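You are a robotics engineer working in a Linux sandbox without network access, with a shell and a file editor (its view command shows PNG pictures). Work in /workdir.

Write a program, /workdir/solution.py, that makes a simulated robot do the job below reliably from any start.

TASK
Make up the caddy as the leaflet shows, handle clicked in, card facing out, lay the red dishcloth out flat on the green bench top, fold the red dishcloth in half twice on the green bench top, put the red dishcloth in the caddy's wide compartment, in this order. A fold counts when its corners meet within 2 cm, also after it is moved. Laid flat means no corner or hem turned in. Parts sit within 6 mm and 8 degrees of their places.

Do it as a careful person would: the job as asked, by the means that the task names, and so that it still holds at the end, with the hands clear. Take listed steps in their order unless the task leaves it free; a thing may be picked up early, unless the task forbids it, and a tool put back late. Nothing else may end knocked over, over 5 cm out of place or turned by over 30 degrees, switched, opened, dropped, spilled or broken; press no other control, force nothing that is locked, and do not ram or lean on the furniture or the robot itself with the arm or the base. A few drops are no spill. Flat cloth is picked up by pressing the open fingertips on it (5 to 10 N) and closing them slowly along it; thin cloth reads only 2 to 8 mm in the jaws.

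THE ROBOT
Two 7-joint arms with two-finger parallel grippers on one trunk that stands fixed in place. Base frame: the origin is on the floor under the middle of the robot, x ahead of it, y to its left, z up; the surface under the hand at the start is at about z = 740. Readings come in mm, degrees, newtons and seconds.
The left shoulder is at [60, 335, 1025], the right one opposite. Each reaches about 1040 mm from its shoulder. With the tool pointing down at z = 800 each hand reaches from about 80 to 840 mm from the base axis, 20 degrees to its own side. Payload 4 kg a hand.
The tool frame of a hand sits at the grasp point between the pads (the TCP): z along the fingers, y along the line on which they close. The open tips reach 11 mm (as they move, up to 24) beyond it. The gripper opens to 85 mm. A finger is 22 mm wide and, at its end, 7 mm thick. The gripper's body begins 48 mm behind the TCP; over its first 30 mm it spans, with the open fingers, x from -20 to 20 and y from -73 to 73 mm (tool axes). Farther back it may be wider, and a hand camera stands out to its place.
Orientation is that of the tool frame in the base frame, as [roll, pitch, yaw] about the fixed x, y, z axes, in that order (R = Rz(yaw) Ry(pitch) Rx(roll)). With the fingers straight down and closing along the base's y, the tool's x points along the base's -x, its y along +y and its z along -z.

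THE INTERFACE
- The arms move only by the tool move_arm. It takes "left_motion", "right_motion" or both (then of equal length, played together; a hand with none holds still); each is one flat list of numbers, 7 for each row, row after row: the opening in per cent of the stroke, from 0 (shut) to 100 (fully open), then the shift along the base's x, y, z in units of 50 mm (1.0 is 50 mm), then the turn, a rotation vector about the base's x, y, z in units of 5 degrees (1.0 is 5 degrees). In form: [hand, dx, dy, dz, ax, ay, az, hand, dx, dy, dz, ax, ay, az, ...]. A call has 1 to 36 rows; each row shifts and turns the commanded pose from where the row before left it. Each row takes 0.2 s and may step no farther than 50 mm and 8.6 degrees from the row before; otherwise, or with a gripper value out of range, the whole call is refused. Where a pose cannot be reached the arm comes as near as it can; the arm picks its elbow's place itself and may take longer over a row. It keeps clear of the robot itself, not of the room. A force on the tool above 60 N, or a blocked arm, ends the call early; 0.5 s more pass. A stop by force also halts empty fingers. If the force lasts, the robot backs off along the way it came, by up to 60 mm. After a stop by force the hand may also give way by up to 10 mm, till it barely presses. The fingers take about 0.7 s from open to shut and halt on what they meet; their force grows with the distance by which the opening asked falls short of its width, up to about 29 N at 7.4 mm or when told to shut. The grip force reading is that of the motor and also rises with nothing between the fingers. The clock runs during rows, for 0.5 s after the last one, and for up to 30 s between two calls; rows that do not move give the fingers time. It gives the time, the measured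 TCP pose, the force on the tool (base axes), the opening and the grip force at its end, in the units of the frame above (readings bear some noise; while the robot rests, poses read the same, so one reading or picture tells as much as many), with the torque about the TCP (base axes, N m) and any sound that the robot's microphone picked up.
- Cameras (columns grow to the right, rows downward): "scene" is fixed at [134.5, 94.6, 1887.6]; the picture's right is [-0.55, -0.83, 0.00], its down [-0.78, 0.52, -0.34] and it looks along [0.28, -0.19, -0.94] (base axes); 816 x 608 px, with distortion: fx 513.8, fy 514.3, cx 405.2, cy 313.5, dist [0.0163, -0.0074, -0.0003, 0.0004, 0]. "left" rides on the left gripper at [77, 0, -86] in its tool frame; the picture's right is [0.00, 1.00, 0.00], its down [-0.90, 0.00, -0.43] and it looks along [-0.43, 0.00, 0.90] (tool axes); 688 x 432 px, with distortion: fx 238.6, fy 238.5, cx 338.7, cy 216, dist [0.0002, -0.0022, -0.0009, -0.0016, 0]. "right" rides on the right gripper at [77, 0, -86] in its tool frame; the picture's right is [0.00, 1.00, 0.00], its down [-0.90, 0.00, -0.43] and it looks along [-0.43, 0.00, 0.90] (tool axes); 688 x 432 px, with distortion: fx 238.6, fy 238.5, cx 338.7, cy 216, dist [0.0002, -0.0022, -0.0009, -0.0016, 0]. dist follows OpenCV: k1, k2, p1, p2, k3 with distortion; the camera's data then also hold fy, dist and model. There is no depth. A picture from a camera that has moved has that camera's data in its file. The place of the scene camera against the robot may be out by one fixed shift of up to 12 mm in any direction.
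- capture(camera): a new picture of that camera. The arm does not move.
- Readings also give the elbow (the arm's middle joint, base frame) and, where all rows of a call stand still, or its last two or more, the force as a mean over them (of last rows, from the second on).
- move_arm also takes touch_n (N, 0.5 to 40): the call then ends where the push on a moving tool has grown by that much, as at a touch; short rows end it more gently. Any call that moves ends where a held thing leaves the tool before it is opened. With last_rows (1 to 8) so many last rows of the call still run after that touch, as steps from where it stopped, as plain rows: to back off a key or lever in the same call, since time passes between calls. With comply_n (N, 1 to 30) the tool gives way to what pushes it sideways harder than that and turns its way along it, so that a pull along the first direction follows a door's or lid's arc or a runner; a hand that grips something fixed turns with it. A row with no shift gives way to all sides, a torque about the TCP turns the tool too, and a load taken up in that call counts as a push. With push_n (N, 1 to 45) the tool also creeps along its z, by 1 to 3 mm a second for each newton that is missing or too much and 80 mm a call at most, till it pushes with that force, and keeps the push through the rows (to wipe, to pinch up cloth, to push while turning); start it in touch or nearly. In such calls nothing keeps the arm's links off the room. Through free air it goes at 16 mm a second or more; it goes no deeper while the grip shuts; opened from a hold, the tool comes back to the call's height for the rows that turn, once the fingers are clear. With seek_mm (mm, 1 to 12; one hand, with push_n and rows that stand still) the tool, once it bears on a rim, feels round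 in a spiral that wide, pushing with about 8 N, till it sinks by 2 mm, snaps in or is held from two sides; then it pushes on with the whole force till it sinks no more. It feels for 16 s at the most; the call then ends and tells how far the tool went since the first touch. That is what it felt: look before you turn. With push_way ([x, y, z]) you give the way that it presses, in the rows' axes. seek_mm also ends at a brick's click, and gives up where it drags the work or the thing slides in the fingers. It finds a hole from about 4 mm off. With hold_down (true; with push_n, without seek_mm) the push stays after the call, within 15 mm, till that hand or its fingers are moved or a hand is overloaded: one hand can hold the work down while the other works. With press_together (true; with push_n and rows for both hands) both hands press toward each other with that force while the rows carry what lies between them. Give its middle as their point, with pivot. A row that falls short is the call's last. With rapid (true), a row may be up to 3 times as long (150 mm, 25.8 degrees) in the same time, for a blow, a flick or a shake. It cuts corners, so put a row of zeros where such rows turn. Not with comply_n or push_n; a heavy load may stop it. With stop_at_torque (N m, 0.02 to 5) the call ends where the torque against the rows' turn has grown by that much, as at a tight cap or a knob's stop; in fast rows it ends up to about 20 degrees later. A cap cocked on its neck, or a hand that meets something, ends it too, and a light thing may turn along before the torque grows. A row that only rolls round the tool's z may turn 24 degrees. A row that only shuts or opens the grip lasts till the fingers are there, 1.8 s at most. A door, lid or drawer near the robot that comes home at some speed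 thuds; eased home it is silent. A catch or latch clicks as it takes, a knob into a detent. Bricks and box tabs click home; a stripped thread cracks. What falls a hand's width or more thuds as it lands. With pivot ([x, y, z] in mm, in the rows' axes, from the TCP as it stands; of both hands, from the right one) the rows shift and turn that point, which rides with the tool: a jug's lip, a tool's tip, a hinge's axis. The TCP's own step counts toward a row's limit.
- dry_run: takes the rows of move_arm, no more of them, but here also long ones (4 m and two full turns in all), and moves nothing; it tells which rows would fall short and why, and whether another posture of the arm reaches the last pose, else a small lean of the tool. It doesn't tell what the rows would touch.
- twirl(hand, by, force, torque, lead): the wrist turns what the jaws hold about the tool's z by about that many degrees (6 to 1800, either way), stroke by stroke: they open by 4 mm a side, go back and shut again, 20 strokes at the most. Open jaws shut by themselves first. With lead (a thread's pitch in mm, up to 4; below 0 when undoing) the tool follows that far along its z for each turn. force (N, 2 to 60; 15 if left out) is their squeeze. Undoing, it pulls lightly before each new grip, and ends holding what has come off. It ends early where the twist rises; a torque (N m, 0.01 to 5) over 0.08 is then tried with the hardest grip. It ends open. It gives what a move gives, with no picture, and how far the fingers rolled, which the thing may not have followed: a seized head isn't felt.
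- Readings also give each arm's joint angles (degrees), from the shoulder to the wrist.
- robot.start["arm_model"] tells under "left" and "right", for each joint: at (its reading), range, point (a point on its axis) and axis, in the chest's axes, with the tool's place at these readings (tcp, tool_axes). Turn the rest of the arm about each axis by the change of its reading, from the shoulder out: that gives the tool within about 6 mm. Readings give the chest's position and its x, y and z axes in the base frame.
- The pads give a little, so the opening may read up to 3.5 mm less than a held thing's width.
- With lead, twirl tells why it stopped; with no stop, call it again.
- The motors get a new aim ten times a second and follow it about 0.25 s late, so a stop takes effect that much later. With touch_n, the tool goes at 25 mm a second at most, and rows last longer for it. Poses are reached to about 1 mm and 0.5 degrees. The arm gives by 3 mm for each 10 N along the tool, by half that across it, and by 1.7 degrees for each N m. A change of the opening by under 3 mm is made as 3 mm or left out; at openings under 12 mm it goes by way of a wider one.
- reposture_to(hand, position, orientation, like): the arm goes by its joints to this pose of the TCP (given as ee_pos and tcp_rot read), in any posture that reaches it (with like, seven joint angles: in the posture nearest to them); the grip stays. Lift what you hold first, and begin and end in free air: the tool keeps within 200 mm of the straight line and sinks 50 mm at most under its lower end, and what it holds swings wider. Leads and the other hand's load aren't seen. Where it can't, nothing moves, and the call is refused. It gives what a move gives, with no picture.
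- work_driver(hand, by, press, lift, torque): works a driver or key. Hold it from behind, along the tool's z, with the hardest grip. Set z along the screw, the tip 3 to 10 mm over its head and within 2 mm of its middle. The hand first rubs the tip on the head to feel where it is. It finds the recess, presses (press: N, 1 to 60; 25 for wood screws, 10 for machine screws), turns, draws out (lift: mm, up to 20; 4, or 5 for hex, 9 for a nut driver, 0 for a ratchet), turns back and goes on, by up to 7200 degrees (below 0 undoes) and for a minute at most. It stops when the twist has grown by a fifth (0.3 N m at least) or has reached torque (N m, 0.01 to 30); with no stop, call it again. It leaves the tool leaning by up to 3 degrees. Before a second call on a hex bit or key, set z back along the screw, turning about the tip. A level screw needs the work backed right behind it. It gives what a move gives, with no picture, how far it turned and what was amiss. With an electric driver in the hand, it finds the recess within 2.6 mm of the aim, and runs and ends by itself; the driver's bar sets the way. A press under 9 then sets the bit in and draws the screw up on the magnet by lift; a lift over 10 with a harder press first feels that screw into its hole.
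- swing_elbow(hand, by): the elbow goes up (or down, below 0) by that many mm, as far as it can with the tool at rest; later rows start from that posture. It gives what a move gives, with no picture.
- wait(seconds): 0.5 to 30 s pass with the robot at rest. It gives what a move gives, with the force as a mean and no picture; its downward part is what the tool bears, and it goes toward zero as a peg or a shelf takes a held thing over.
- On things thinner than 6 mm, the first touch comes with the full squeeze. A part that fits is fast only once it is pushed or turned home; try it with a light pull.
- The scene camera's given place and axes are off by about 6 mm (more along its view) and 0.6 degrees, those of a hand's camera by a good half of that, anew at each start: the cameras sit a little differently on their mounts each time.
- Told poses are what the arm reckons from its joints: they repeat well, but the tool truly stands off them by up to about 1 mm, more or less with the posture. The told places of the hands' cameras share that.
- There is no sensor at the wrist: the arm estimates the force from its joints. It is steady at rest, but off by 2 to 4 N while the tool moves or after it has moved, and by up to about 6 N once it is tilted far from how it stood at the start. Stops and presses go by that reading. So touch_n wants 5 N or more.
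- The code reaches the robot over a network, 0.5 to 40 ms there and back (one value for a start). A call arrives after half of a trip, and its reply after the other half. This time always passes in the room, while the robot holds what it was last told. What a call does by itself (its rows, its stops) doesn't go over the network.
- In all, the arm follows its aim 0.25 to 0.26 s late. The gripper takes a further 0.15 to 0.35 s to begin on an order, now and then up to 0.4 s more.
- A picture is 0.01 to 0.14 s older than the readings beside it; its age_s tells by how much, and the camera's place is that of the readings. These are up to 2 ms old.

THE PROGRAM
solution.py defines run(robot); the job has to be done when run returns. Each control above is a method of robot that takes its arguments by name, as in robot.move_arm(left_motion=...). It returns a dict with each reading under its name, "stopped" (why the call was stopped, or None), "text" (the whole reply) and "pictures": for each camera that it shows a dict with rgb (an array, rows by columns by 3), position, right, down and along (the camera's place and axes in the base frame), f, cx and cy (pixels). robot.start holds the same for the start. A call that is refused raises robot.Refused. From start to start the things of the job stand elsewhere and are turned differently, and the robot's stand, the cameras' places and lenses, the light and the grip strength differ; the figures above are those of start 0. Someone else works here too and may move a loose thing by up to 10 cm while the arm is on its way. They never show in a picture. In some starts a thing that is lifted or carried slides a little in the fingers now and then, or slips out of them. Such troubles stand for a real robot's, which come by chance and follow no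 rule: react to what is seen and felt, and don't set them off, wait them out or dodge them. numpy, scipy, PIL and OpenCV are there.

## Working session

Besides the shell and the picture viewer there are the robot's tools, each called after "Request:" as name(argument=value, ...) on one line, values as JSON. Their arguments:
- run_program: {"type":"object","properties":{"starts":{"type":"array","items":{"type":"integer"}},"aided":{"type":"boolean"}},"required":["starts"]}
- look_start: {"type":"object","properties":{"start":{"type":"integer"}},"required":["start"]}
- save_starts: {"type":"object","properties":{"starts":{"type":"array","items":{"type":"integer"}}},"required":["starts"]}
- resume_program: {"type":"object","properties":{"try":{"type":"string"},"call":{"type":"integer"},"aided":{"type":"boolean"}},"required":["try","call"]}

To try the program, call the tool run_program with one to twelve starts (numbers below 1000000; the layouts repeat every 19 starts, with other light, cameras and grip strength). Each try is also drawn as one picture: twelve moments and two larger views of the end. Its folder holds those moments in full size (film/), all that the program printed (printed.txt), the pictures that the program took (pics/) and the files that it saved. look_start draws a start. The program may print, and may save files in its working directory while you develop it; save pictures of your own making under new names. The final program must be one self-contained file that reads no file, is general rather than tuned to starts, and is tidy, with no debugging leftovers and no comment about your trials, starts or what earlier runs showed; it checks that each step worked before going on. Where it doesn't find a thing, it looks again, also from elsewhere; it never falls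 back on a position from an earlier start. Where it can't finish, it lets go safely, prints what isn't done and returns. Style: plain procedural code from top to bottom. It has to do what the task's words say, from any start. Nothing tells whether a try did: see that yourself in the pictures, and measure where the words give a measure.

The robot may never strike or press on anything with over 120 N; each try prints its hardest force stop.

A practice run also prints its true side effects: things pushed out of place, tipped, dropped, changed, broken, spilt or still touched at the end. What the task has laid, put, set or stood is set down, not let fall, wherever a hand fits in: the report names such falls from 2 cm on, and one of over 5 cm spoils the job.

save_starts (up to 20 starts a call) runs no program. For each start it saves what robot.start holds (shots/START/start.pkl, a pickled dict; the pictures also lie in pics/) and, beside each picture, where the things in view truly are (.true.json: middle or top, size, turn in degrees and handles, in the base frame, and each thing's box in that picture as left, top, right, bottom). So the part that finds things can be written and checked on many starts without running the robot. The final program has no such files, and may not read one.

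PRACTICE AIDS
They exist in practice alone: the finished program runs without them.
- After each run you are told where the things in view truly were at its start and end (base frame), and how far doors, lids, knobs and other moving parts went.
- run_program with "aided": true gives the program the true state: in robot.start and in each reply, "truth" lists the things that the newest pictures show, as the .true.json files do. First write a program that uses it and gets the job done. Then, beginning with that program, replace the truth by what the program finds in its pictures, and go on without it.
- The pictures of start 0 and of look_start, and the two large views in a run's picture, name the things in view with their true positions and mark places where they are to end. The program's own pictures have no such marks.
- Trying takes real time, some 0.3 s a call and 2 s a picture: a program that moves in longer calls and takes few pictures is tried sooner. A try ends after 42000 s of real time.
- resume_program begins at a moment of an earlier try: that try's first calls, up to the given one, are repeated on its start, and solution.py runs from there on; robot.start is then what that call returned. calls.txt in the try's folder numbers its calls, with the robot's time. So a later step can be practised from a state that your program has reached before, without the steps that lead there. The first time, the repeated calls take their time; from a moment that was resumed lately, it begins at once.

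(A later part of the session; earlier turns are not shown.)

```bash
cd /workdir; cat src/a_head.py src/b_motion.py
```

```text
from contextlib import suppress

import cv2
import numpy as np
from scipy.ndimage import gaussian_filter
from scipy.optimize import least_squares
from scipy.spatial.transform import Rotation

HANDS = ("left", "right")
SHOULDER = {"left": np.array([60.0, 335.0, 1025.0]), "right": np.array([60.0, -335.0, 1025.0])}
SIDE_OF = {"left": 1, "right": -1}
EASY_JOINTS = [0, 22, 0, 86, 0, 72, 0]
CAMERA_IN_TOOL = np.array([77.0, 0.0, -86.0])
SIGHT_IN_TOOL = np.array([-0.15, 0.0, 1.0])
FINGER_ROW = 245
BENCH_Z = 740.0
TRAY_Z = 746.0
CADDY_Z = 744.0
CLEAR_Z = 885.0
AHEAD, LEFTWARD = np.eye(2)
TIP = 24.0
SIDE = 290.0
STRIPE = 11.0
CHECK = SIDE / 6 - STRIPE
ROUNDS = 20
ATTEMPTS = 5
STEPS = ("making up the caddy", "laying the dishcloth out flat", "folding it twice", "putting it in the caddy")

COLOURS = {"teal": (-1.15, 0.5, 0.5), "white": (0, 0, 1), "pale": (-0.6, 0, 1.3), "wood": (1, 0, -1.5), "green": (-0.8, 1, -0.2)}
HOLE_X = -6.3
HOLES = {"brush": (64, 23.2), "tub": (0, 25.4), "bottle": (-64, 22.4)}

# The parts in the leaflet's order: place on the tray (from the insert), place in the caddy (foot above its floor),
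# fingertips on the part, turn and lean of the tool against the part, width in the jaws, depth of the seat.
PARTS = {
    "insert": dict(tray=(0, 0, 0), home=(-110, 0, 0), tips=(29, 0, 33), turn=180, lean=15, width=50, depth=36),
    "handle": dict(tray=(65, 0, 0), home=(-58.4, 0, 0), tips=(0, 0, 104), turn=270, lean=0, width=6, depth=36),
    "brush": dict(tray=(-100, -72, -90), home=(HOLE_X, 64, 0), tips=(0, 0, 60), turn=180, lean=0, width=31, depth=30),
    "tub": dict(tray=(-100, 0, -90), home=(HOLE_X, 0, 0), tips=(0, 0, 72), turn=180, lean=0, width=47, depth=30),
    "bottle": dict(tray=(-100, 72, -90), home=(HOLE_X, -64, 0), tips=(0, 0, 109), turn=180, lean=0, width=24, depth=30),
    "card": dict(tray=(-168, 50, -90), home=(50, -108.3, 8), tips=(0, 0, 40), turn=180, lean=0, width=1, depth=28),
    "pad": dict(tray=(-168, -62, -90), home=(50, 120, 8), tips=(0, 0, 36), turn=270, lean=0, width=62, depth=24),
}
# How each thing is looked at: the point aimed at, the tool's turn against the thing, and the tool's height.
VIEWS = {"caddy": ((0, 15), 270, 995), "insert": ((-60, 0), 180, 960), "handle": ((55, 0), 180, 960),
         "brush": ((-40, 0), 180, 930), "tub": ((-35, 0), 180, 930), "bottle": ((-30, 0), 180, 940),
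         "card": ((0, 70), 180, 930), "pad": ((0, 0), 270, 900), "fallen pad": ((0, 0), 270, 900)}
# Where the caddy is held to slide it, empty and made up: the point, the tool's height, the width in the jaws.
BY_CHANNEL = ((-58.4, 0), 780, 15)
BY_POCKET = ((50, 121), 768, 72)

state = {}


class Trouble(Exception):
    """A step that cannot be completed."""


class Setback(Trouble):
    """A step that went wrong and may be begun anew."""


class Slipped(Setback):
    """A held thing has left the fingers."""


# ---------------------------------------------------------------- geometry

def unit(v):
    v = np.asarray(v, float)
    return v / max(np.linalg.norm(v), 1e-9)


def heading(angle):
    return np.array([np.cos(np.radians(angle)), np.sin(np.radians(angle))])


def left_of(way):
    return np.array([-way[1], way[0]])


def angle_of(v):
    return float(np.degrees(np.arctan2(v[1], v[0])))


def wrap(angle, period=360.0):
    return (angle + period / 2) % period - period / 2


def turn_matrix(vector):
    return Rotation.from_rotvec(vector, degrees=True).as_matrix()


def pose(xy, z, yaw, lean=(0.0, 0.0)):
    """A tool pose: place, yaw, and the lean of the fingers towards x and y in degrees."""
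    return np.array([xy[0], xy[1], z, yaw, lean[0], lean[1]], float)


def tool_axes(p):
    return turn_matrix([p[5], -p[4], 0]) @ turn_matrix([0, 0, p[3]]) @ np.diag([-1.0, 1.0, -1.0])


def shifted(p, dxy=(0.0, 0.0), dz=0.0):
    return p + np.array([dxy[0], dxy[1], dz, 0, 0, 0])


def at_height(p, z):
    return shifted(p, dz=z - p[2])


# ---------------------------------------------------------------- arms

def other(hand):
    return "right" if hand == "left" else "left"


def note(reply):
    """Keeps a reply's readings and follows each tool's yaw without wrapping it."""
    state["reply"] = reply
    state["clicked"] = state.get("clicked") or "snap" in reply["text"] or "click" in reply["text"]
    for hand in HANDS:
        axes = Rotation.from_euler("xyz", reply[hand + "_tcp_rot"], degrees=True).as_matrix()
        lean = unit(axes[:2, 2]) * np.degrees(np.arccos(np.clip(-axes[2, 2], -1, 1)))
        upright = turn_matrix([-lean[1], lean[0], 0]) @ axes
        place = np.array(reply[hand + "_ee_pos"], float)
        expected = easy_yaw(hand, place) - SIDE_OF[hand] * reply[hand + "_joint angles"][6]
        yaw = expected + wrap(angle_of(-upright[:2, 0]) - expected)
        state[hand] = pose(place, place[2], yaw, lean)
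    return reply


def here(hand):
    return state[hand].copy()


def width(hand):
    return state["reply"][hand + "_width"]


def force(hand):
    return np.array(state["reply"][hand + "_wrist_force"], float)


def row(hand, start, end, opening=None):
    turn = Rotation.from_matrix(tool_axes(end) @ tool_axes(start).T).as_rotvec(degrees=True)
    opening = state["opening"][hand] if opening is None else opening
    return [min(100.0, opening / 0.85), *((end - start)[:3] / 50), *(turn / 5)]


def play(rows, **options):
    """Plays rows for one or both hands, up to the first stop."""
    count = len(next(iter(rows.values())))
    calls = -(-count // 36)
    for part in np.array_split(np.arange(count), calls):
        motion = {hand + "_motion": [float(v) for i in part for v in rows[hand][i]] for hand in rows}
        reply = note(state["robot"].move_arm(**motion, **options))
        if reply["stopped"]:
            break
    return reply


def steps_along(paths, stride, turn):
    """The hands' poses, in step, through equally long lists of poses, at most so many mm and degrees apart."""
    steps = {hand: [here(hand)] for hand in paths}
    for leg in zip(*paths.values()):
        ways = [end - steps[hand][-1] for hand, end in zip(paths, leg)]
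        count = max(max(np.linalg.norm(w[:3]) / stride, np.linalg.norm(w[3:]) / turn) for w in ways)
        for hand, end in zip(paths, leg):
            steps[hand] += list(np.linspace(steps[hand][-1], end, max(1, int(np.ceil(count))) + 1)[1:])
    return steps


def can_follow(paths):
    """Whether the arms could go through these poses, by a dry run."""
    steps = steps_along(paths, 400, 60)
    motion = {h + "_motion": [float(v) for a, b in zip(s, s[1:]) for v in row(h, a, b)] for h, s in steps.items()}
    text = state["robot"].dry_run(**motion)["text"]
    if "every row is in reach" not in text: print("dry", text[:300])  #D
    return "every row is in reach" in text


def move_both(paths, speed=220.0, turn=40.0, **options):
    """Moves the hands through equally long lists of poses, in step, at mm/s and degrees/s."""
    while True:
        steps = steps_along(paths, speed / 5, turn / 5)
        reply = play({h: [row(h, a, b) for a, b in zip(s, s[1:])] for h, s in steps.items()}, **options)
        interrupted = "left the tool" in (reply["stopped"] or "")
        if interrupted:
            note(state["robot"].wait(seconds=0.7))
        check_holds()
        if not interrupted:
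            break
        done = int(np.argmin(sum(np.linalg.norm(np.array(s[1:]) - here(h), axis=1) for h, s in steps.items())))
        paths = {h: s[min(done + 2, len(s) - 1):] for h, s in steps.items()}
    if not options:
        for hand in paths:
            if np.linalg.norm((here(hand) - steps[hand][-1])[:3]) > 12:
                raise Setback(f"the {hand} arm did not get where it was sent")
    return reply


def check_holds():
    """Raises Slipped if a hand that should hold something has shut on nothing."""
    for hand, least in list(state["holds"].items()):
        if width(hand) < least:
            del state["holds"][hand]
            raise Slipped(f"the {hand} hand lost its hold")


def move(hand, *poses, **options):
    return move_both({hand: poses}, **options)


def set_opening(hand, opening):
    """The opening that the hand's next rows ask for."""
    state["opening"][hand] = opening


def grip(hands, opening, step=85.0, **options):
    """Brings the fingers to an opening, by at least the step in each row."""
    hands = [hands] if isinstance(hands, str) else hands
    count = max(1, int(min(abs(state["opening"][h] - opening) for h in hands) / step))
    plan = {}
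    for hand in hands:
        openings = np.linspace(state["opening"][hand], opening, count + 1)[1:]
        plan[hand] = [row(hand, here(hand), here(hand), w) for w in openings]
        set_opening(hand, opening)
        state["holds"].pop(hand, None)
    return play(plan, **options)


def easy_yaw(hand, xy):
    """The yaw at which the last joint is in the middle of its range."""
    return angle_of(np.asarray(xy[:2]) - SHOULDER[hand][:2]) + 180


def twist_of(hand, p):
    """By how much a pose turns the last joint beyond its comfortable range."""
    return max(0, abs(p[3] - easy_yaw(hand, p)) - 158)


def nearest_yaw(hand, xy, yaw, period=180.0, near=None):
    """Of the yaws that differ by the period, the comfortable one nearest to the present one."""
    near = here(hand)[3] if near is None else near
    return min((yaw + period * k for k in range(-8, 9)), key=lambda y: abs(y - near) + 100 * twist_of(hand, pose(xy, 0, y)))


def wrist_of(hand, p):
    """The way from shoulder to wrist; the arm is straight when it is 735 mm long."""
    return p[:3] - 310 * tool_axes(p)[:, 2] - SHOULDER[hand]


def stretch_of(hand, p):
    return np.linalg.norm(wrist_of(hand, p))


def cramped(hand, p):
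    """Whether a pose folds the elbow shut, stands the upper arm upright or brings the tool in line with the forearm."""
    wrist, tool = wrist_of(hand, p), tool_axes(p)[:, 2]
    length = np.clip(np.linalg.norm(wrist), 200, 730)
    rise = np.arctan2(wrist[2], np.linalg.norm(wrist[:2]))
    upper_arm = np.degrees(rise + np.arccos((length ** 2 + 78645) / (842 * length)))
    forearm = np.degrees(rise - np.arccos((length ** 2 - 78645) / (628 * length)))
    return length < 255 or upper_arm > 85 or forearm - angle_of([tool[:2] @ unit(wrist[:2]), tool[2]]) < 11


def within_reach(hand, p):
    """The pose, leaned so that the arm is neither stretched straight nor cramped."""
    away = unit(p[:2] - SHOULDER[hand][:2])
    p = p.copy()
    for _ in range(45):
        if stretch_of(hand, p) > 690:
            p[4:] += away
        elif cramped(hand, p):
            p[4] -= 1
        else:
            break
    return p


def travel(hand, *poses, speed=240.0):
    """Moves a hand through free air, leaning it on the way wherever the arm needs that."""
    path = [here(hand), *poses]
    steps = []
    for start, end in zip(path, path[1:]):
        count = int(max(np.linalg.norm((end - start)[:3]) / (speed / 5 - 4), np.linalg.norm((end - start)[3:]) / 8)) + 1
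        steps += [within_reach(hand, p) for p in np.linspace(start, end, count + 1)[1:]]
    move(hand, *steps, speed=speed, turn=42)


def go_to(hand, p, z=930.0):
    """Goes up to a height at least, across, and down to a pose."""
    z = max(z, p[2], here(hand)[2])
    travel(hand, at_height(here(hand), z), at_height(p, z), p)


def rest_pose(hand):
    place = SHOULDER[hand][:2] + [360, 200 * SIDE_OF[hand]]
    return pose(place, 1000, easy_yaw(hand, place))


def rest(hand):
    """Takes a hand out to its own side, unless it is there."""
    if np.linalg.norm((here(hand) - rest_pose(hand))[:3]) > 20:
        go_to(hand, rest_pose(hand))


def withdraw(hand):
    """Takes an empty hand up and aside from wherever it has stopped, and on to an easy posture."""
    aside = shifted(here(hand), 90 * SIDE_OF[hand] * LEFTWARD)
    with suppress(Setback):
        travel(hand, shifted(here(hand), dz=60), at_height(aside, max(aside[2], 950)))
    with suppress(state["robot"].Refused):
        ready_arm(hand)


def ready_arm(hand):
    """Brings an arm to an easy posture, with the elbow up and the last joint centred."""
    p = pose(SHOULDER[hand][:2] + [450, 0], 1020, 180)
    turn = Rotation.from_matrix(tool_axes(p)).as_euler("xyz", degrees=True)
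    note(state["robot"].reposture_to(hand=hand, position=p[:3].tolist(), orientation=turn.tolist(), like=EASY_JOINTS))
```

```bash
cd /workdir; cat runs/068_start58/log.txt | cut -c1-330 | head -40; sed -n '/def stripe_start/,$p' src/f_see_cloth.py; grep -n "def " src/f_see_cloth.py
```

```text
[2 460.9]    see: area 0.53 whole ['0:2/f3', '0:145/f1', '2:142/f5', '2:0/f6'] open 0.52
[2 460.9]       cloth 336,137,7 336,-158,3 337,-164,1 335,131,3 d [295, 6, 295, 7, 301, 289] open 0.52
[8 468.8] pads -40.6 44.4 stripe 0.7 [-0. -1.]
[9 468.8] pads -43.8 44.2 stripe -3.8 [-0. -1.]
[9 468.8] centre [(array([466.4, -16.6, 759.6, 178. , -18.1,   0.4]), 72.0, array([0. , 1.2])), (array([373. , -15.3, 760.1, 178.2,  18.9,  -0.7]), 72.4, array([0. , 1.3]))] [-0.2 -5. ]
[13 472.1] pads -41.0 44.4 stripe 1.2 [-0. -1.]
[14 472.1] pads -44.0 44.4 stripe -1.6 [-0. -1.]
[14 472.1] centre [(array([466. , -16.4, 759.7, 178.1, -18.2,   0.7]), 72.4, array([0. , 0.5])), (array([372.5, -13.9, 759.8, 178.2,  18.7,  -0.2]), 72.0, array([-0. , -0.9]))] [-0.2 -5. ]
[18 475.4] pads -40.8 44.4 stripe 0.7 [-0. -1.]
[19 475.4] pads -44.0 44.2 stripe -2.7 [-0. -1.]
[19 475.4] centre [(array([466.4, -16.6, 759.6, 178.1, -18.6,   0.4]), 72.4, array([0. , 1.1])), (array([372.5, -15.1, 760.1, 178.2,  18.8,  -0.6]), 72.0, array([0. , 0.1]))] [-0.2 -5. ]
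[23 478.9] pads -40.8 44.0 stripe 1.3 [-0. -1.]
[24 478.9] pads -44.4 43.6 stripe -2.1 [-0. -1.]
[24 478.9] centre [(array([466.7, -16.1, 759.4, 177.8, -18.3,   0.6]), 72.4, array([0. , 0.3])), (array([372.6, -14.2, 760.1, 177.8,  19. ,  -0.7]), 72.4, array([-0., -1.]))] [-0.2 -5. ]
[24 478.9]       cloth 336,136,7 335,-158,3 336,-164,1 335,130,3 d [294, 6, 294, 7, 300, 288] open 0.52
[25 478.9] STOP stopped in row 2 (left hand): the held thing left the tool; the commanded pose is now the measured one
[26 484.3] pinch [('left', array([468.4, -19.2, 767.9, 177.7, -18.3,   0.4]), 9.1), ('right', array([372.9, -14.2, 767.7, 177.6,  19. ,  -0.3]), 12.7)]
[26 484.3]       cloth 345,109,7 339,-134,3 340,-141,1 343,103,3 d [243, 7, 244, 7, 250, 237] open 0.42
[27 485.2]    lifted [8.0, 12.3]
[29 491.4] hangs [(array([194.8,  87.5, 899.7, 270.5,  -5.1, -15.4]), 8.0), (array([194.7,  -6.7, 899.9, 270.2,  -0.2,  15.8]), 3.2)]
[29 491.4]       cloth 180,-43,17 224,-38,19 208,-36,-9 182,-40,16 d [44, 32, 36, 3, 38, 42] open 0.08
[30 494.8] laid [(array([440.7,  86.7, 776.2, 270. , -31.8, -15.7]), 7.6), (array([441.2,  -6.7, 775.5, 270. , -32.3,  15.4]), 3.2)]
[30 494.8]       cloth 313,-50,11 324,-61,1 292,-48,1 315,-47,8 d [18, 34, 24, 4, 23, 18] open 0.26
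[35 506.8]    see: area 0.30 whole ['1:139/f4'] open 0.28
[35 506.8] juts [np.float64(26.166666666666664), np.float64(9.166666666666664)]
[35 506.8] FOLDED [173.5 161.2] 1.20 jut 27.7
[35 506.8]       cloth 314,-49,11 324,-61,1 292,-48,1 316,-47,8 d [18, 34, 25, 4, 24, 17] open 0.28
[35 506.8] juts [np.float64(26.166666666666664), np.float64(9.166666666666664)]
[38 514.5] spot caddy [ 393.3 -459.6   -0.6] 0.69 [ 1.3  0.2 -0.6]
[41 522.1] caddy grip 72.0 [ 0.1 -0.4 -2.1  0.   0.2 -0.1]
[49 538.6] spot caddy [ 393.2 -259.5 -179.7] 0.59 [ 2.3 -0.2 -0.7]
[52 545.5]    see: area 0.30 whole ['1:139/f3'] open 0.28
[52 545.5] juts [np.float64(25.166666666666664), np.float64(10.166666666666664)]
[52 545.5] FOLDED [174.5 162.3] 1.20 jut 27.1
[52 545.5]       cloth 314,-49,11 324,-61,1 292,-48,1 316,-47,8 d [18, 34, 25, 4, 24, 17] open 0.28
[52 545.5] juts [np.float64(25.166666666666664), np.float64(10.166666666666664)]
[52 545.5] Traceback (most recent call last):
  File "solution.py", line 1748, in run
    try: dev_main(_Proxy(robot))
         ~~~~~~~~^^^^^^^^^^^^^^^
def stripe_start(ticks, redness, guess):
    """The tick at which a pale stripe begins, near a guess."""
    near = np.abs(ticks - guess - STRIPE / 2) < 22
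    paleness = np.clip((redness[near].max() + redness[near].min()) / 2 - redness[near], 0, None)
    return np.average(ticks[near], weights=paleness) - STRIPE / 2


def half_way(cloth, point, way):
    """The weave's middle on a line across the cloth; the fourth stripe from the pale hem begins there."""
    way = from_pale_hem(cloth, point, way)
    ticks, redness = section(cloth, point, way)
    return point + way * stripe_start(ticks, redness, ticks.mean())


def off_centre(picture, p, way):
    """The step from midway between wide open fingers on the cloth to the weave's middle; the way leads from the pale hem."""
    def profile(image, points):
        pixels = project(picture, points[:, None] + ticks[:, None] * np.append(way, 0)).astype(np.float32)
        return np.median(cv2.remap(image, pixels[..., 0], pixels[..., 1], cv2.INTER_LINEAR), 0)

    ticks, (across, _, down) = np.arange(-50, 50.1, 0.2), tool_axes(p).T
    brightness = profile(picture["rgb"].mean(2, dtype=np.float32), p[:3] + 11 * across - np.arange(12)[:, None] * down)
    darkening = -np.gradient(gaussian_filter(np.log(brightness + 10), 3)) * np.sign(ticks)
    pad_backs = [ticks[np.argmax(darkening * (np.abs(ticks - side * 42) < 6))] for side in (-1, 1)]
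    between = p[:3] + 18 * down - np.arange(36)[:, None] * across
    between[:, 2] = BENCH_Z + 4
    print("pads %.1f %.1f" % tuple(pad_backs), "stripe %.1f" % stripe_start(ticks, profile(cloth_colours(picture)[0], between), 0), way)  #D
    return way * (stripe_start(ticks, profile(cloth_colours(picture)[0], between), 0) - np.mean(pad_backs))


def layer_offset(cloth, near, far):
    """How far the lower layer of doubled cloth lies beside the top one at the near hem, and the way from the pale hem.

    The outline shows part of it; and the weave hangs askew, longer from the corner where its two pale hems meet.
    """
    along = unit(far - near)
    way = from_pale_hem(cloth, near + 25 * along, left_of(along))
    ticks = section(cloth, near + 20 * along, way)[0]
    return way * (0.45 * (ticks[0] + ticks[-1]) + 2.8 * from_pale_hem(cloth, near + 25 * way, along) @ along), way


def fold_line(cloth, way):
    """The two ends, right and left, of the line on which the cloth folds in half along a way."""
    middle, way, size = rectangle_of(cloth, way)
    right, left = (half_way(cloth, middle + side * (size[1] / 2 - 28) * left_of(way), way) for side in (-1, 1))
    ticks, _ = section(cloth, (right + left) / 2, unit(left - right))
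    return [(right + left) / 2 + end * unit(left - right) for end in (ticks[0] + 1, ticks[-1] - 1)]


def jut_of(cloth):
    """How far the lower layers reach out beyond the top one at the near right corner, going by the top one's stripes."""
    middle, way, _ = rectangle_of(cloth, AHEAD)
    ways = np.array([way, left_of(way)])
    offsets = (cloth["outline"] - middle) @ ways.T
    corner = middle + offsets[(offsets < 0).all(1)].min(0) @ ways
    ticks = np.arange(85)[:, None]
    patch = read_at(cloth, "redness", corner + ticks[:, None] * ways[0] + ticks * ways[1])
    juts = []
    for lines in (patch[:, 15:65], patch[15:65].T):
        redness = gaussian_filter(np.median(lines, 1), 3)
        stripe = 36 + redness[36:].argmin()
        pale_hem = stripe > 50 and redness[stripe - 47] < (redness[stripe] + redness[stripe - 24]) / 2
        juts.append(max(0, stripe - CHECK - STRIPE / 2 - pale_hem * STRIPE))
    print("juts", juts)  #D
    return np.hypot(*juts)
5:def disc(radius):
9:def cloth_colours(picture):
24:def see_cloth(picture, middle, z=BENCH_Z + 2, half=320):
48:def in_view(picture, points):
54:def fit_line(points):
59:def crossing(line, other_line):
64:def quad_of(points):
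79:def read_at(cloth, name, points):
85:def own_corners(cloth, quad):
106:def tip_of(cloth, way=None):
114:def free_hem(cloth, corner):
124:def border_of(cloth):
137:def hems_of(cloth):
160:def pinch_by_hem(cloth, run, sign):
176:def place_by_corner(cloth, corner):
182:def place_on_top(cloth):
190:def place_by_tail(cloth, tip):
198:def lies_flat(cloth):
207:def rectangle_of(cloth, towards):
214:def is_pack(cloth):
219:def section(cloth, point, way):
230:def from_pale_hem(cloth, point, way):
236:def stripe_start(ticks, redness, guess):
243:def half_way(cloth, point, way):
250:def off_centre(picture, p, way):
252:    def profile(image, points):
266:def layer_offset(cloth, near, far):
277:def fold_line(cloth, way):
285:def jut_of(cloth):
```

```bash
cd /workdir; cat dev/f3.py; cat dev/build.py; cat dev/e39.py; tail -32 runs/068_start58/calls.txt | cut -c1-200
```

```text
"""fold-2 rows vs outcome"""
import sys,glob; sys.path.insert(0,'/workdir')
from dev.viz import *
np.set_printoptions(precision=0,suppress=True,linewidth=200)
oc=lambda r: np.array(tr(r,'red dishcloth')['own_corners'])
for run in sys.argv[1:]:
  for d in sorted(glob.glob('/workdir/runs/%s_start*'%run)):
    R=recs(d); top=None
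    for k,r in enumerate(R):
        if r['call']!='move_arm' or 'slide_fingers' not in r['who'] or 'pinch' not in r['who']: continue
        if 'fold_first' in r['who']: top=np.argsort(oc(R[k-3])[:,0])[:2]
        if 'fold_second' in r['who']:
            c=[q for q in R[k:k+9] if 'carry' in q['who'] and q['call']=='move_arm']
            if len(c)<3: continue
            p=R[k-1]; near='left' if p['left_ee_pos'][0]<p['right_ee_pos'][0] else 'right'; far='left' if near=='right' else 'right'
            a,b,h,l=oc(R[k-3]),oc(r),oc(c[1]),oc(c[2])
            n,f=np.array(p[near+'_ee_pos'][:2]),np.array(p[far+'_ee_pos'][:2]); u=(f-n)/np.linalg.norm(f-n); v=np.array([-u[1],u[0]])
            s=(a[:,:2]-n)@v; t=(a[:,:2]-n)@u
            order=sorted(range(4),key=lambda i:(i not in top, s[i]))
            z=np.clip(a[:,2]-741-2*np.isin(range(4),top),0,14); curl=14.5-np.sqrt(14.5**2-z**2)
            sp=max(np.linalg.norm(l[i]-l[j]) for i in range(4) for j in range(4))
            print(run,d[-2:],near[0],'TR TL LR LL: dist',(abs(s))[order],'z',(a[:,2]-741)[order],'along',t[order],'moved',(abs(s)-abs((b[:,:2]-n)@v))[order],'hang',(c[1][near+'_ee_pos'][2]-h[:,2])[order],'w %.1f %.1f'%(r[near+'_width'],c[1][near+'_width']),'x',(l[:,0]-l[:,0].mean())[order],'y',(l[:,1]-l[:,1].mean())[order],'%.0f'%sp)
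import sys, glob, re
src = ''.join(open(f).read() for f in sorted(glob.glob('/workdir/src/*.py')))
if len(sys.argv) > 1:
    src = src.replace('def run(robot):', 'def real_run(robot):') + open('/workdir/dev/devwrap.py').read() + open('/workdir/dev/common.py').read() + ''.join(open(a).read() for a in sys.argv[1:])
else:
    src = re.sub(r'(?m)^.*  #D\n', '', src).replace('except Setback as setback:', 'except Setback:')
compile(src, 'solution.py', 'exec')
open('/workdir/solution.py', 'w').write(src)
def dev_main(robot):
    restore(robot)
    cloth = view_cloth(z=1000); TC()
    stow(fold_second(cloth, 30))
272 477.7 s move_arm
273 478.9 s move_arm
274 478.9 s capture
275 478.9 s capture
276 480.4 s move_arm
277 484.3 s move_arm
278 485.2 s move_arm
279 489.2 s move_arm
280 491.4 s move_arm
281 494.8 s move_arm
282 496.3 s move_arm
283 499.0 s move_arm
284 503.3 s move_arm
285 506.8 s move_arm
286 506.8 s capture
287 510.6 s move_arm
288 514.5 s move_arm
289 514.5 s capture
290 518.0 s move_arm
291 520.2 s move_arm
292 522.1 s move_arm
293 527.6 s move_arm
294 532.9 s move_arm
295 533.6 s move_arm
296 534.5 s move_arm
297 535.6 s move_arm
298 536.7 s move_arm
299 538.6 s move_arm
300 538.6 s capture
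301 541.5 s move_arm
302 545.5 s move_arm
303 545.5 s capture
```

```bash
cd /workdir; python dev/f3.py 042 044 058 059 060 061 2>&1 | sed 's/TR TL LR LL: //; s/\. / /g; s/\.\]/]/g; s/  */ /g' | cut -c1-230
```

```text
042 31 r dist [146 146 149 147] z [7 2 5 0] along [-20 -20 -22 -22] moved [29 35 30 34] hang [137 140 145 149] w 6.5 5.1 x [ 5 -1 1 -6] y [ 0 1 -2 1] 11
042 33 r dist [148 149 145 151] z [4 7 0 6] along [-18 -15 -20 -17] moved [41 32 36 28] hang [139 144 156 159] w 3.6 3.6 x [11 5 -8 -9] y [-8 -1 5 5] 26
042 33 r dist [147 147 152 143] z [3 7 2 0] along [-12 -20 -16 -23] moved [29 45 29 33] hang [141 137 154 139] w 4.0 4.0 x [ 4 2 -10 4] y [ 4 -6 8 -4] 20
042 34 r dist [150 147 154 142] z [9 1 1 1] along [-13 -20 -17 -22] moved [35 37 29 29] hang [137 138 157 140] w 4.0 4.0 x [ 5 2 -11 3] y [ 2 -5 4 -2] 17
042 35 r dist [146 148 149 147] z [2 1 0 0] along [-15 -22 -21 -11] moved [33 28 34 27] hang [138 140 142 143] w 4.4 4.4 x [ 2 -3 2 -2] y [ 2 -4 -2 2] 9
042 36 r dist [146 147 152 143] z [2 3 0 2] along [-19 -19 -21 -23] moved [37 27 29 25] hang [141 143 161 143] w 5.5 4.7 x [ 5 4 -12 3] y [ 2 -4 8 -6] 21
042 37 r dist [149 146 145 152] z [1 2 0 0] along [-24 -17 -25 -22] moved [29 31 30 25] hang [140 131 143 143] w 3.8 3.5 x [ 3 2 1 -6] y [-2 -1 6 -3] 12
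042 38 r dist [147 149 146 149] z [7 3 3 0] along [ -2 -19 -15 -18] moved [34 43 33 40] hang [134 135 141 146] w 4.0 4.0 x [ 4 -1 1 -4] y [ 3 -2 -5 5] 11
042 39 r dist [146 150 144 152] z [2 2 0 0] along [-25 -18 -25 -20] moved [28 32 26 32] hang [137 134 146 162] w 6.5 4.8 x [ 11 1 3 -16] y [-9 1 -3 10] 33
042 40 r dist [147 142 146 149] z [5 6 0 3] along [-18 -21 -21 -22] moved [33 31 34 31] hang [138 133 145 147] w 4.9 4.1 x [ 4 6 -0 -9] y [ 0 -2 0 2] 16
042 41 r dist [150 146 152 141] z [ 3 10 0 5] along [-19 -20 -21 -22] moved [40 27 30 26] hang [130 137 141 136] w 3.5 3.5 x [12 -6 -2 -5] y [-6 2 -4 6] 22
042 42 r dist [149 149 144 151] z [2 2 0 0] along [-22 -20 -22 -21] moved [30 34 30 33] hang [140 141 143 144] w 4.1 4.1 x [ 2 -2 2 -2] y [-4 3 1 0] 9
044 55 r dist [149 148 149 143] z [ 6 10 0 2] along [-15 -21 -16 -24] moved [33 28 32 26] hang [143 141 145 141] w 4.3 4.1 x [-0 1 -0 -0] y [ 2 -3 0 0] 14
044 56 r dist [150 147 153 142] z [3 8 0 5] along [-14 -25 -12 -27] moved [34 25 31 23] hang [140 142 157 143] w 4.8 4.4 x [ 4 2 -10 2] y [ 5 -11 13 -8] 27
044 56 r dist [147 148 147 142] z [ 3 13 0 12] along [-16 -17 -16 -19] moved [30 43 26 32] hang [130 141 141 139] w 4.4 4.0 x [ 9 -3 -3 -3] y [-4 1 -2 4] 21
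044 58 r dist [147 148 153 142] z [2 6 0 2] along [-12 -24 -11 -25] moved [30 28 27 25] hang [139 138 159 140] w 4.0 4.0 x [ 6 2 -12 3] y [-9 5 -4 8] 20
044 58 r dist [142 149 142 153] z [3 5 2 0] along [ -4 -14 -28 -15] moved [33 32 33 22] hang [129 141 130 157] w 7.2 4.4 x [ 79 -25 -15 -40] y [-2 -0 -6 9] 120
044 58 r dist [143 149 145 151] z [8 2 0 0] along [-20 -19 -22 -22] moved [29 30 22 23] hang [136 139 156 173] w 2.9 2.9 x [ 25 18 -22 -20] y [-29 -30 34 26] 79
044 58 r dist [147 142 151 146] z [7 5 0 0] along [-14 -19 -17 -21] moved [31 43 31 30] hang [139 136 145 144] w 4.8 4.8 x [ 2 0 0 -4] y [ 1 0 -2 0] 8
044 59 r dist [152 144 151 146] z [1 7 0 0] along [-19 -18 -19 -21] moved [35 30 34 29] hang [139 139 143 143] w 4.8 4.5 x [ 5 -3 3 -6] y [-4 3 -1 1] 13
044 61 r dist [152 146 147 148] z [1 2 0 0] along [-17 -20 -18 -23] moved [34 31 33 30] hang [139 139 142 145] w 4.0 4.0 x [ 3 -3 1 -2] y [-2 3 0 -1] 9
044 62 r dist [146 148 151 144] z [9 1 4 0] along [-19 -20 -23 -22] moved [31 29 27 28] hang [136 138 158 138] w 4.5 4.5 x [ 4 4 -14 6] y [ 0 -6 10 -6] 25
044 63 r dist [126 133 131 130] z [2 3 0 0] along [-28 -29 -32 -29] moved [-2 1 -3 2] hang [155 157 166 163] w 2.9 2.9 x [ 3 1 -3 -2] y [-6 -0 -3 10] 17
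044 63 r dist [148 145 151 144] z [2 2 0 2] along [-18 -19 -20 -22] moved [33 28 29 29] hang [141 138 163 142] w 11.5 4.7 x [ 4 7 -15 3] y [-1 -5 12 -7] 28
044 63 r dist [144 134 147 133] z [3 2 2 0] along [-16 -25 -17 -25] moved [36 33 29 30] hang [140 126 178 164] w 10.8 10.4 x [ 16 30 -31 -16] y [-26 -38 47 18] 105
044 63 r dist [144 141 139 155] z [15 19 0 1] along [-16 -13 -26 -20] moved [31 29 31 27] hang [134 129 143 153] w 11.5 4.3 x [ 1 10 -1 -10] y [ 0 2 -4 0] 28
044 63 r dist [142 142 142 87] z [5 1 0 0] along [ -5 -21 -8 10] moved [39 29 37 21] hang [128 138 131 151] w 5.0 4.7 x [ 9 -1 9 -16] y [ -5 -11 -9 26] 43
044 64 r dist [149 141 144 151] z [3 2 0 0] along [-19 -18 -21 -19] moved [32 31 32 31] hang [140 123 145 139] w 4.4 4.4 x [ 8 10 6 -24] y [-10 -3 -8 22] 46
044 64 r dist [143 149 150 143] z [2 4 0 0] along [-15 -18 -17 -18] moved [24 27 25 25] hang [134 142 159 141] w 12.7 4.0 x [ 5 5 -15 5] y [-2 -8 16 -6] 31
044 64 r dist [142 144 151 142] z [17 11 0 5] along [ -8 -24 -19 -21] moved [33 25 29 25] hang [130 138 144 137] w 6.0 4.0 x [ 3 0 -1 -2] y [ 0 -2 -1 3] 16
044 66 r dist [147 148 151 144] z [2 2 0 0] along [-20 -23 -21 -23] moved [34 29 26 28] hang [135 140 155 138] w 4.5 4.5 x [ 9 0 -12 3] y [-9 6 -5 9] 21
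044 66 r dist [149 148 152 144] z [2 4 0 0] along [-10 -22 -14 -24] moved [33 44 30 32] hang [142 124 159 143] w 4.5 4.0 x [ 1 17 -15 -2] y [ 6 -16 10 -0] 42
044 66 r dist [148 145 147 148] z [2 2 0 0] along [-14 -19 -12 -21] moved [38 28 35 27] hang [137 138 145 144] w 4.8 4.8 x [ 3 0 -1 -3] y [-2 4 2 -2] 8
```

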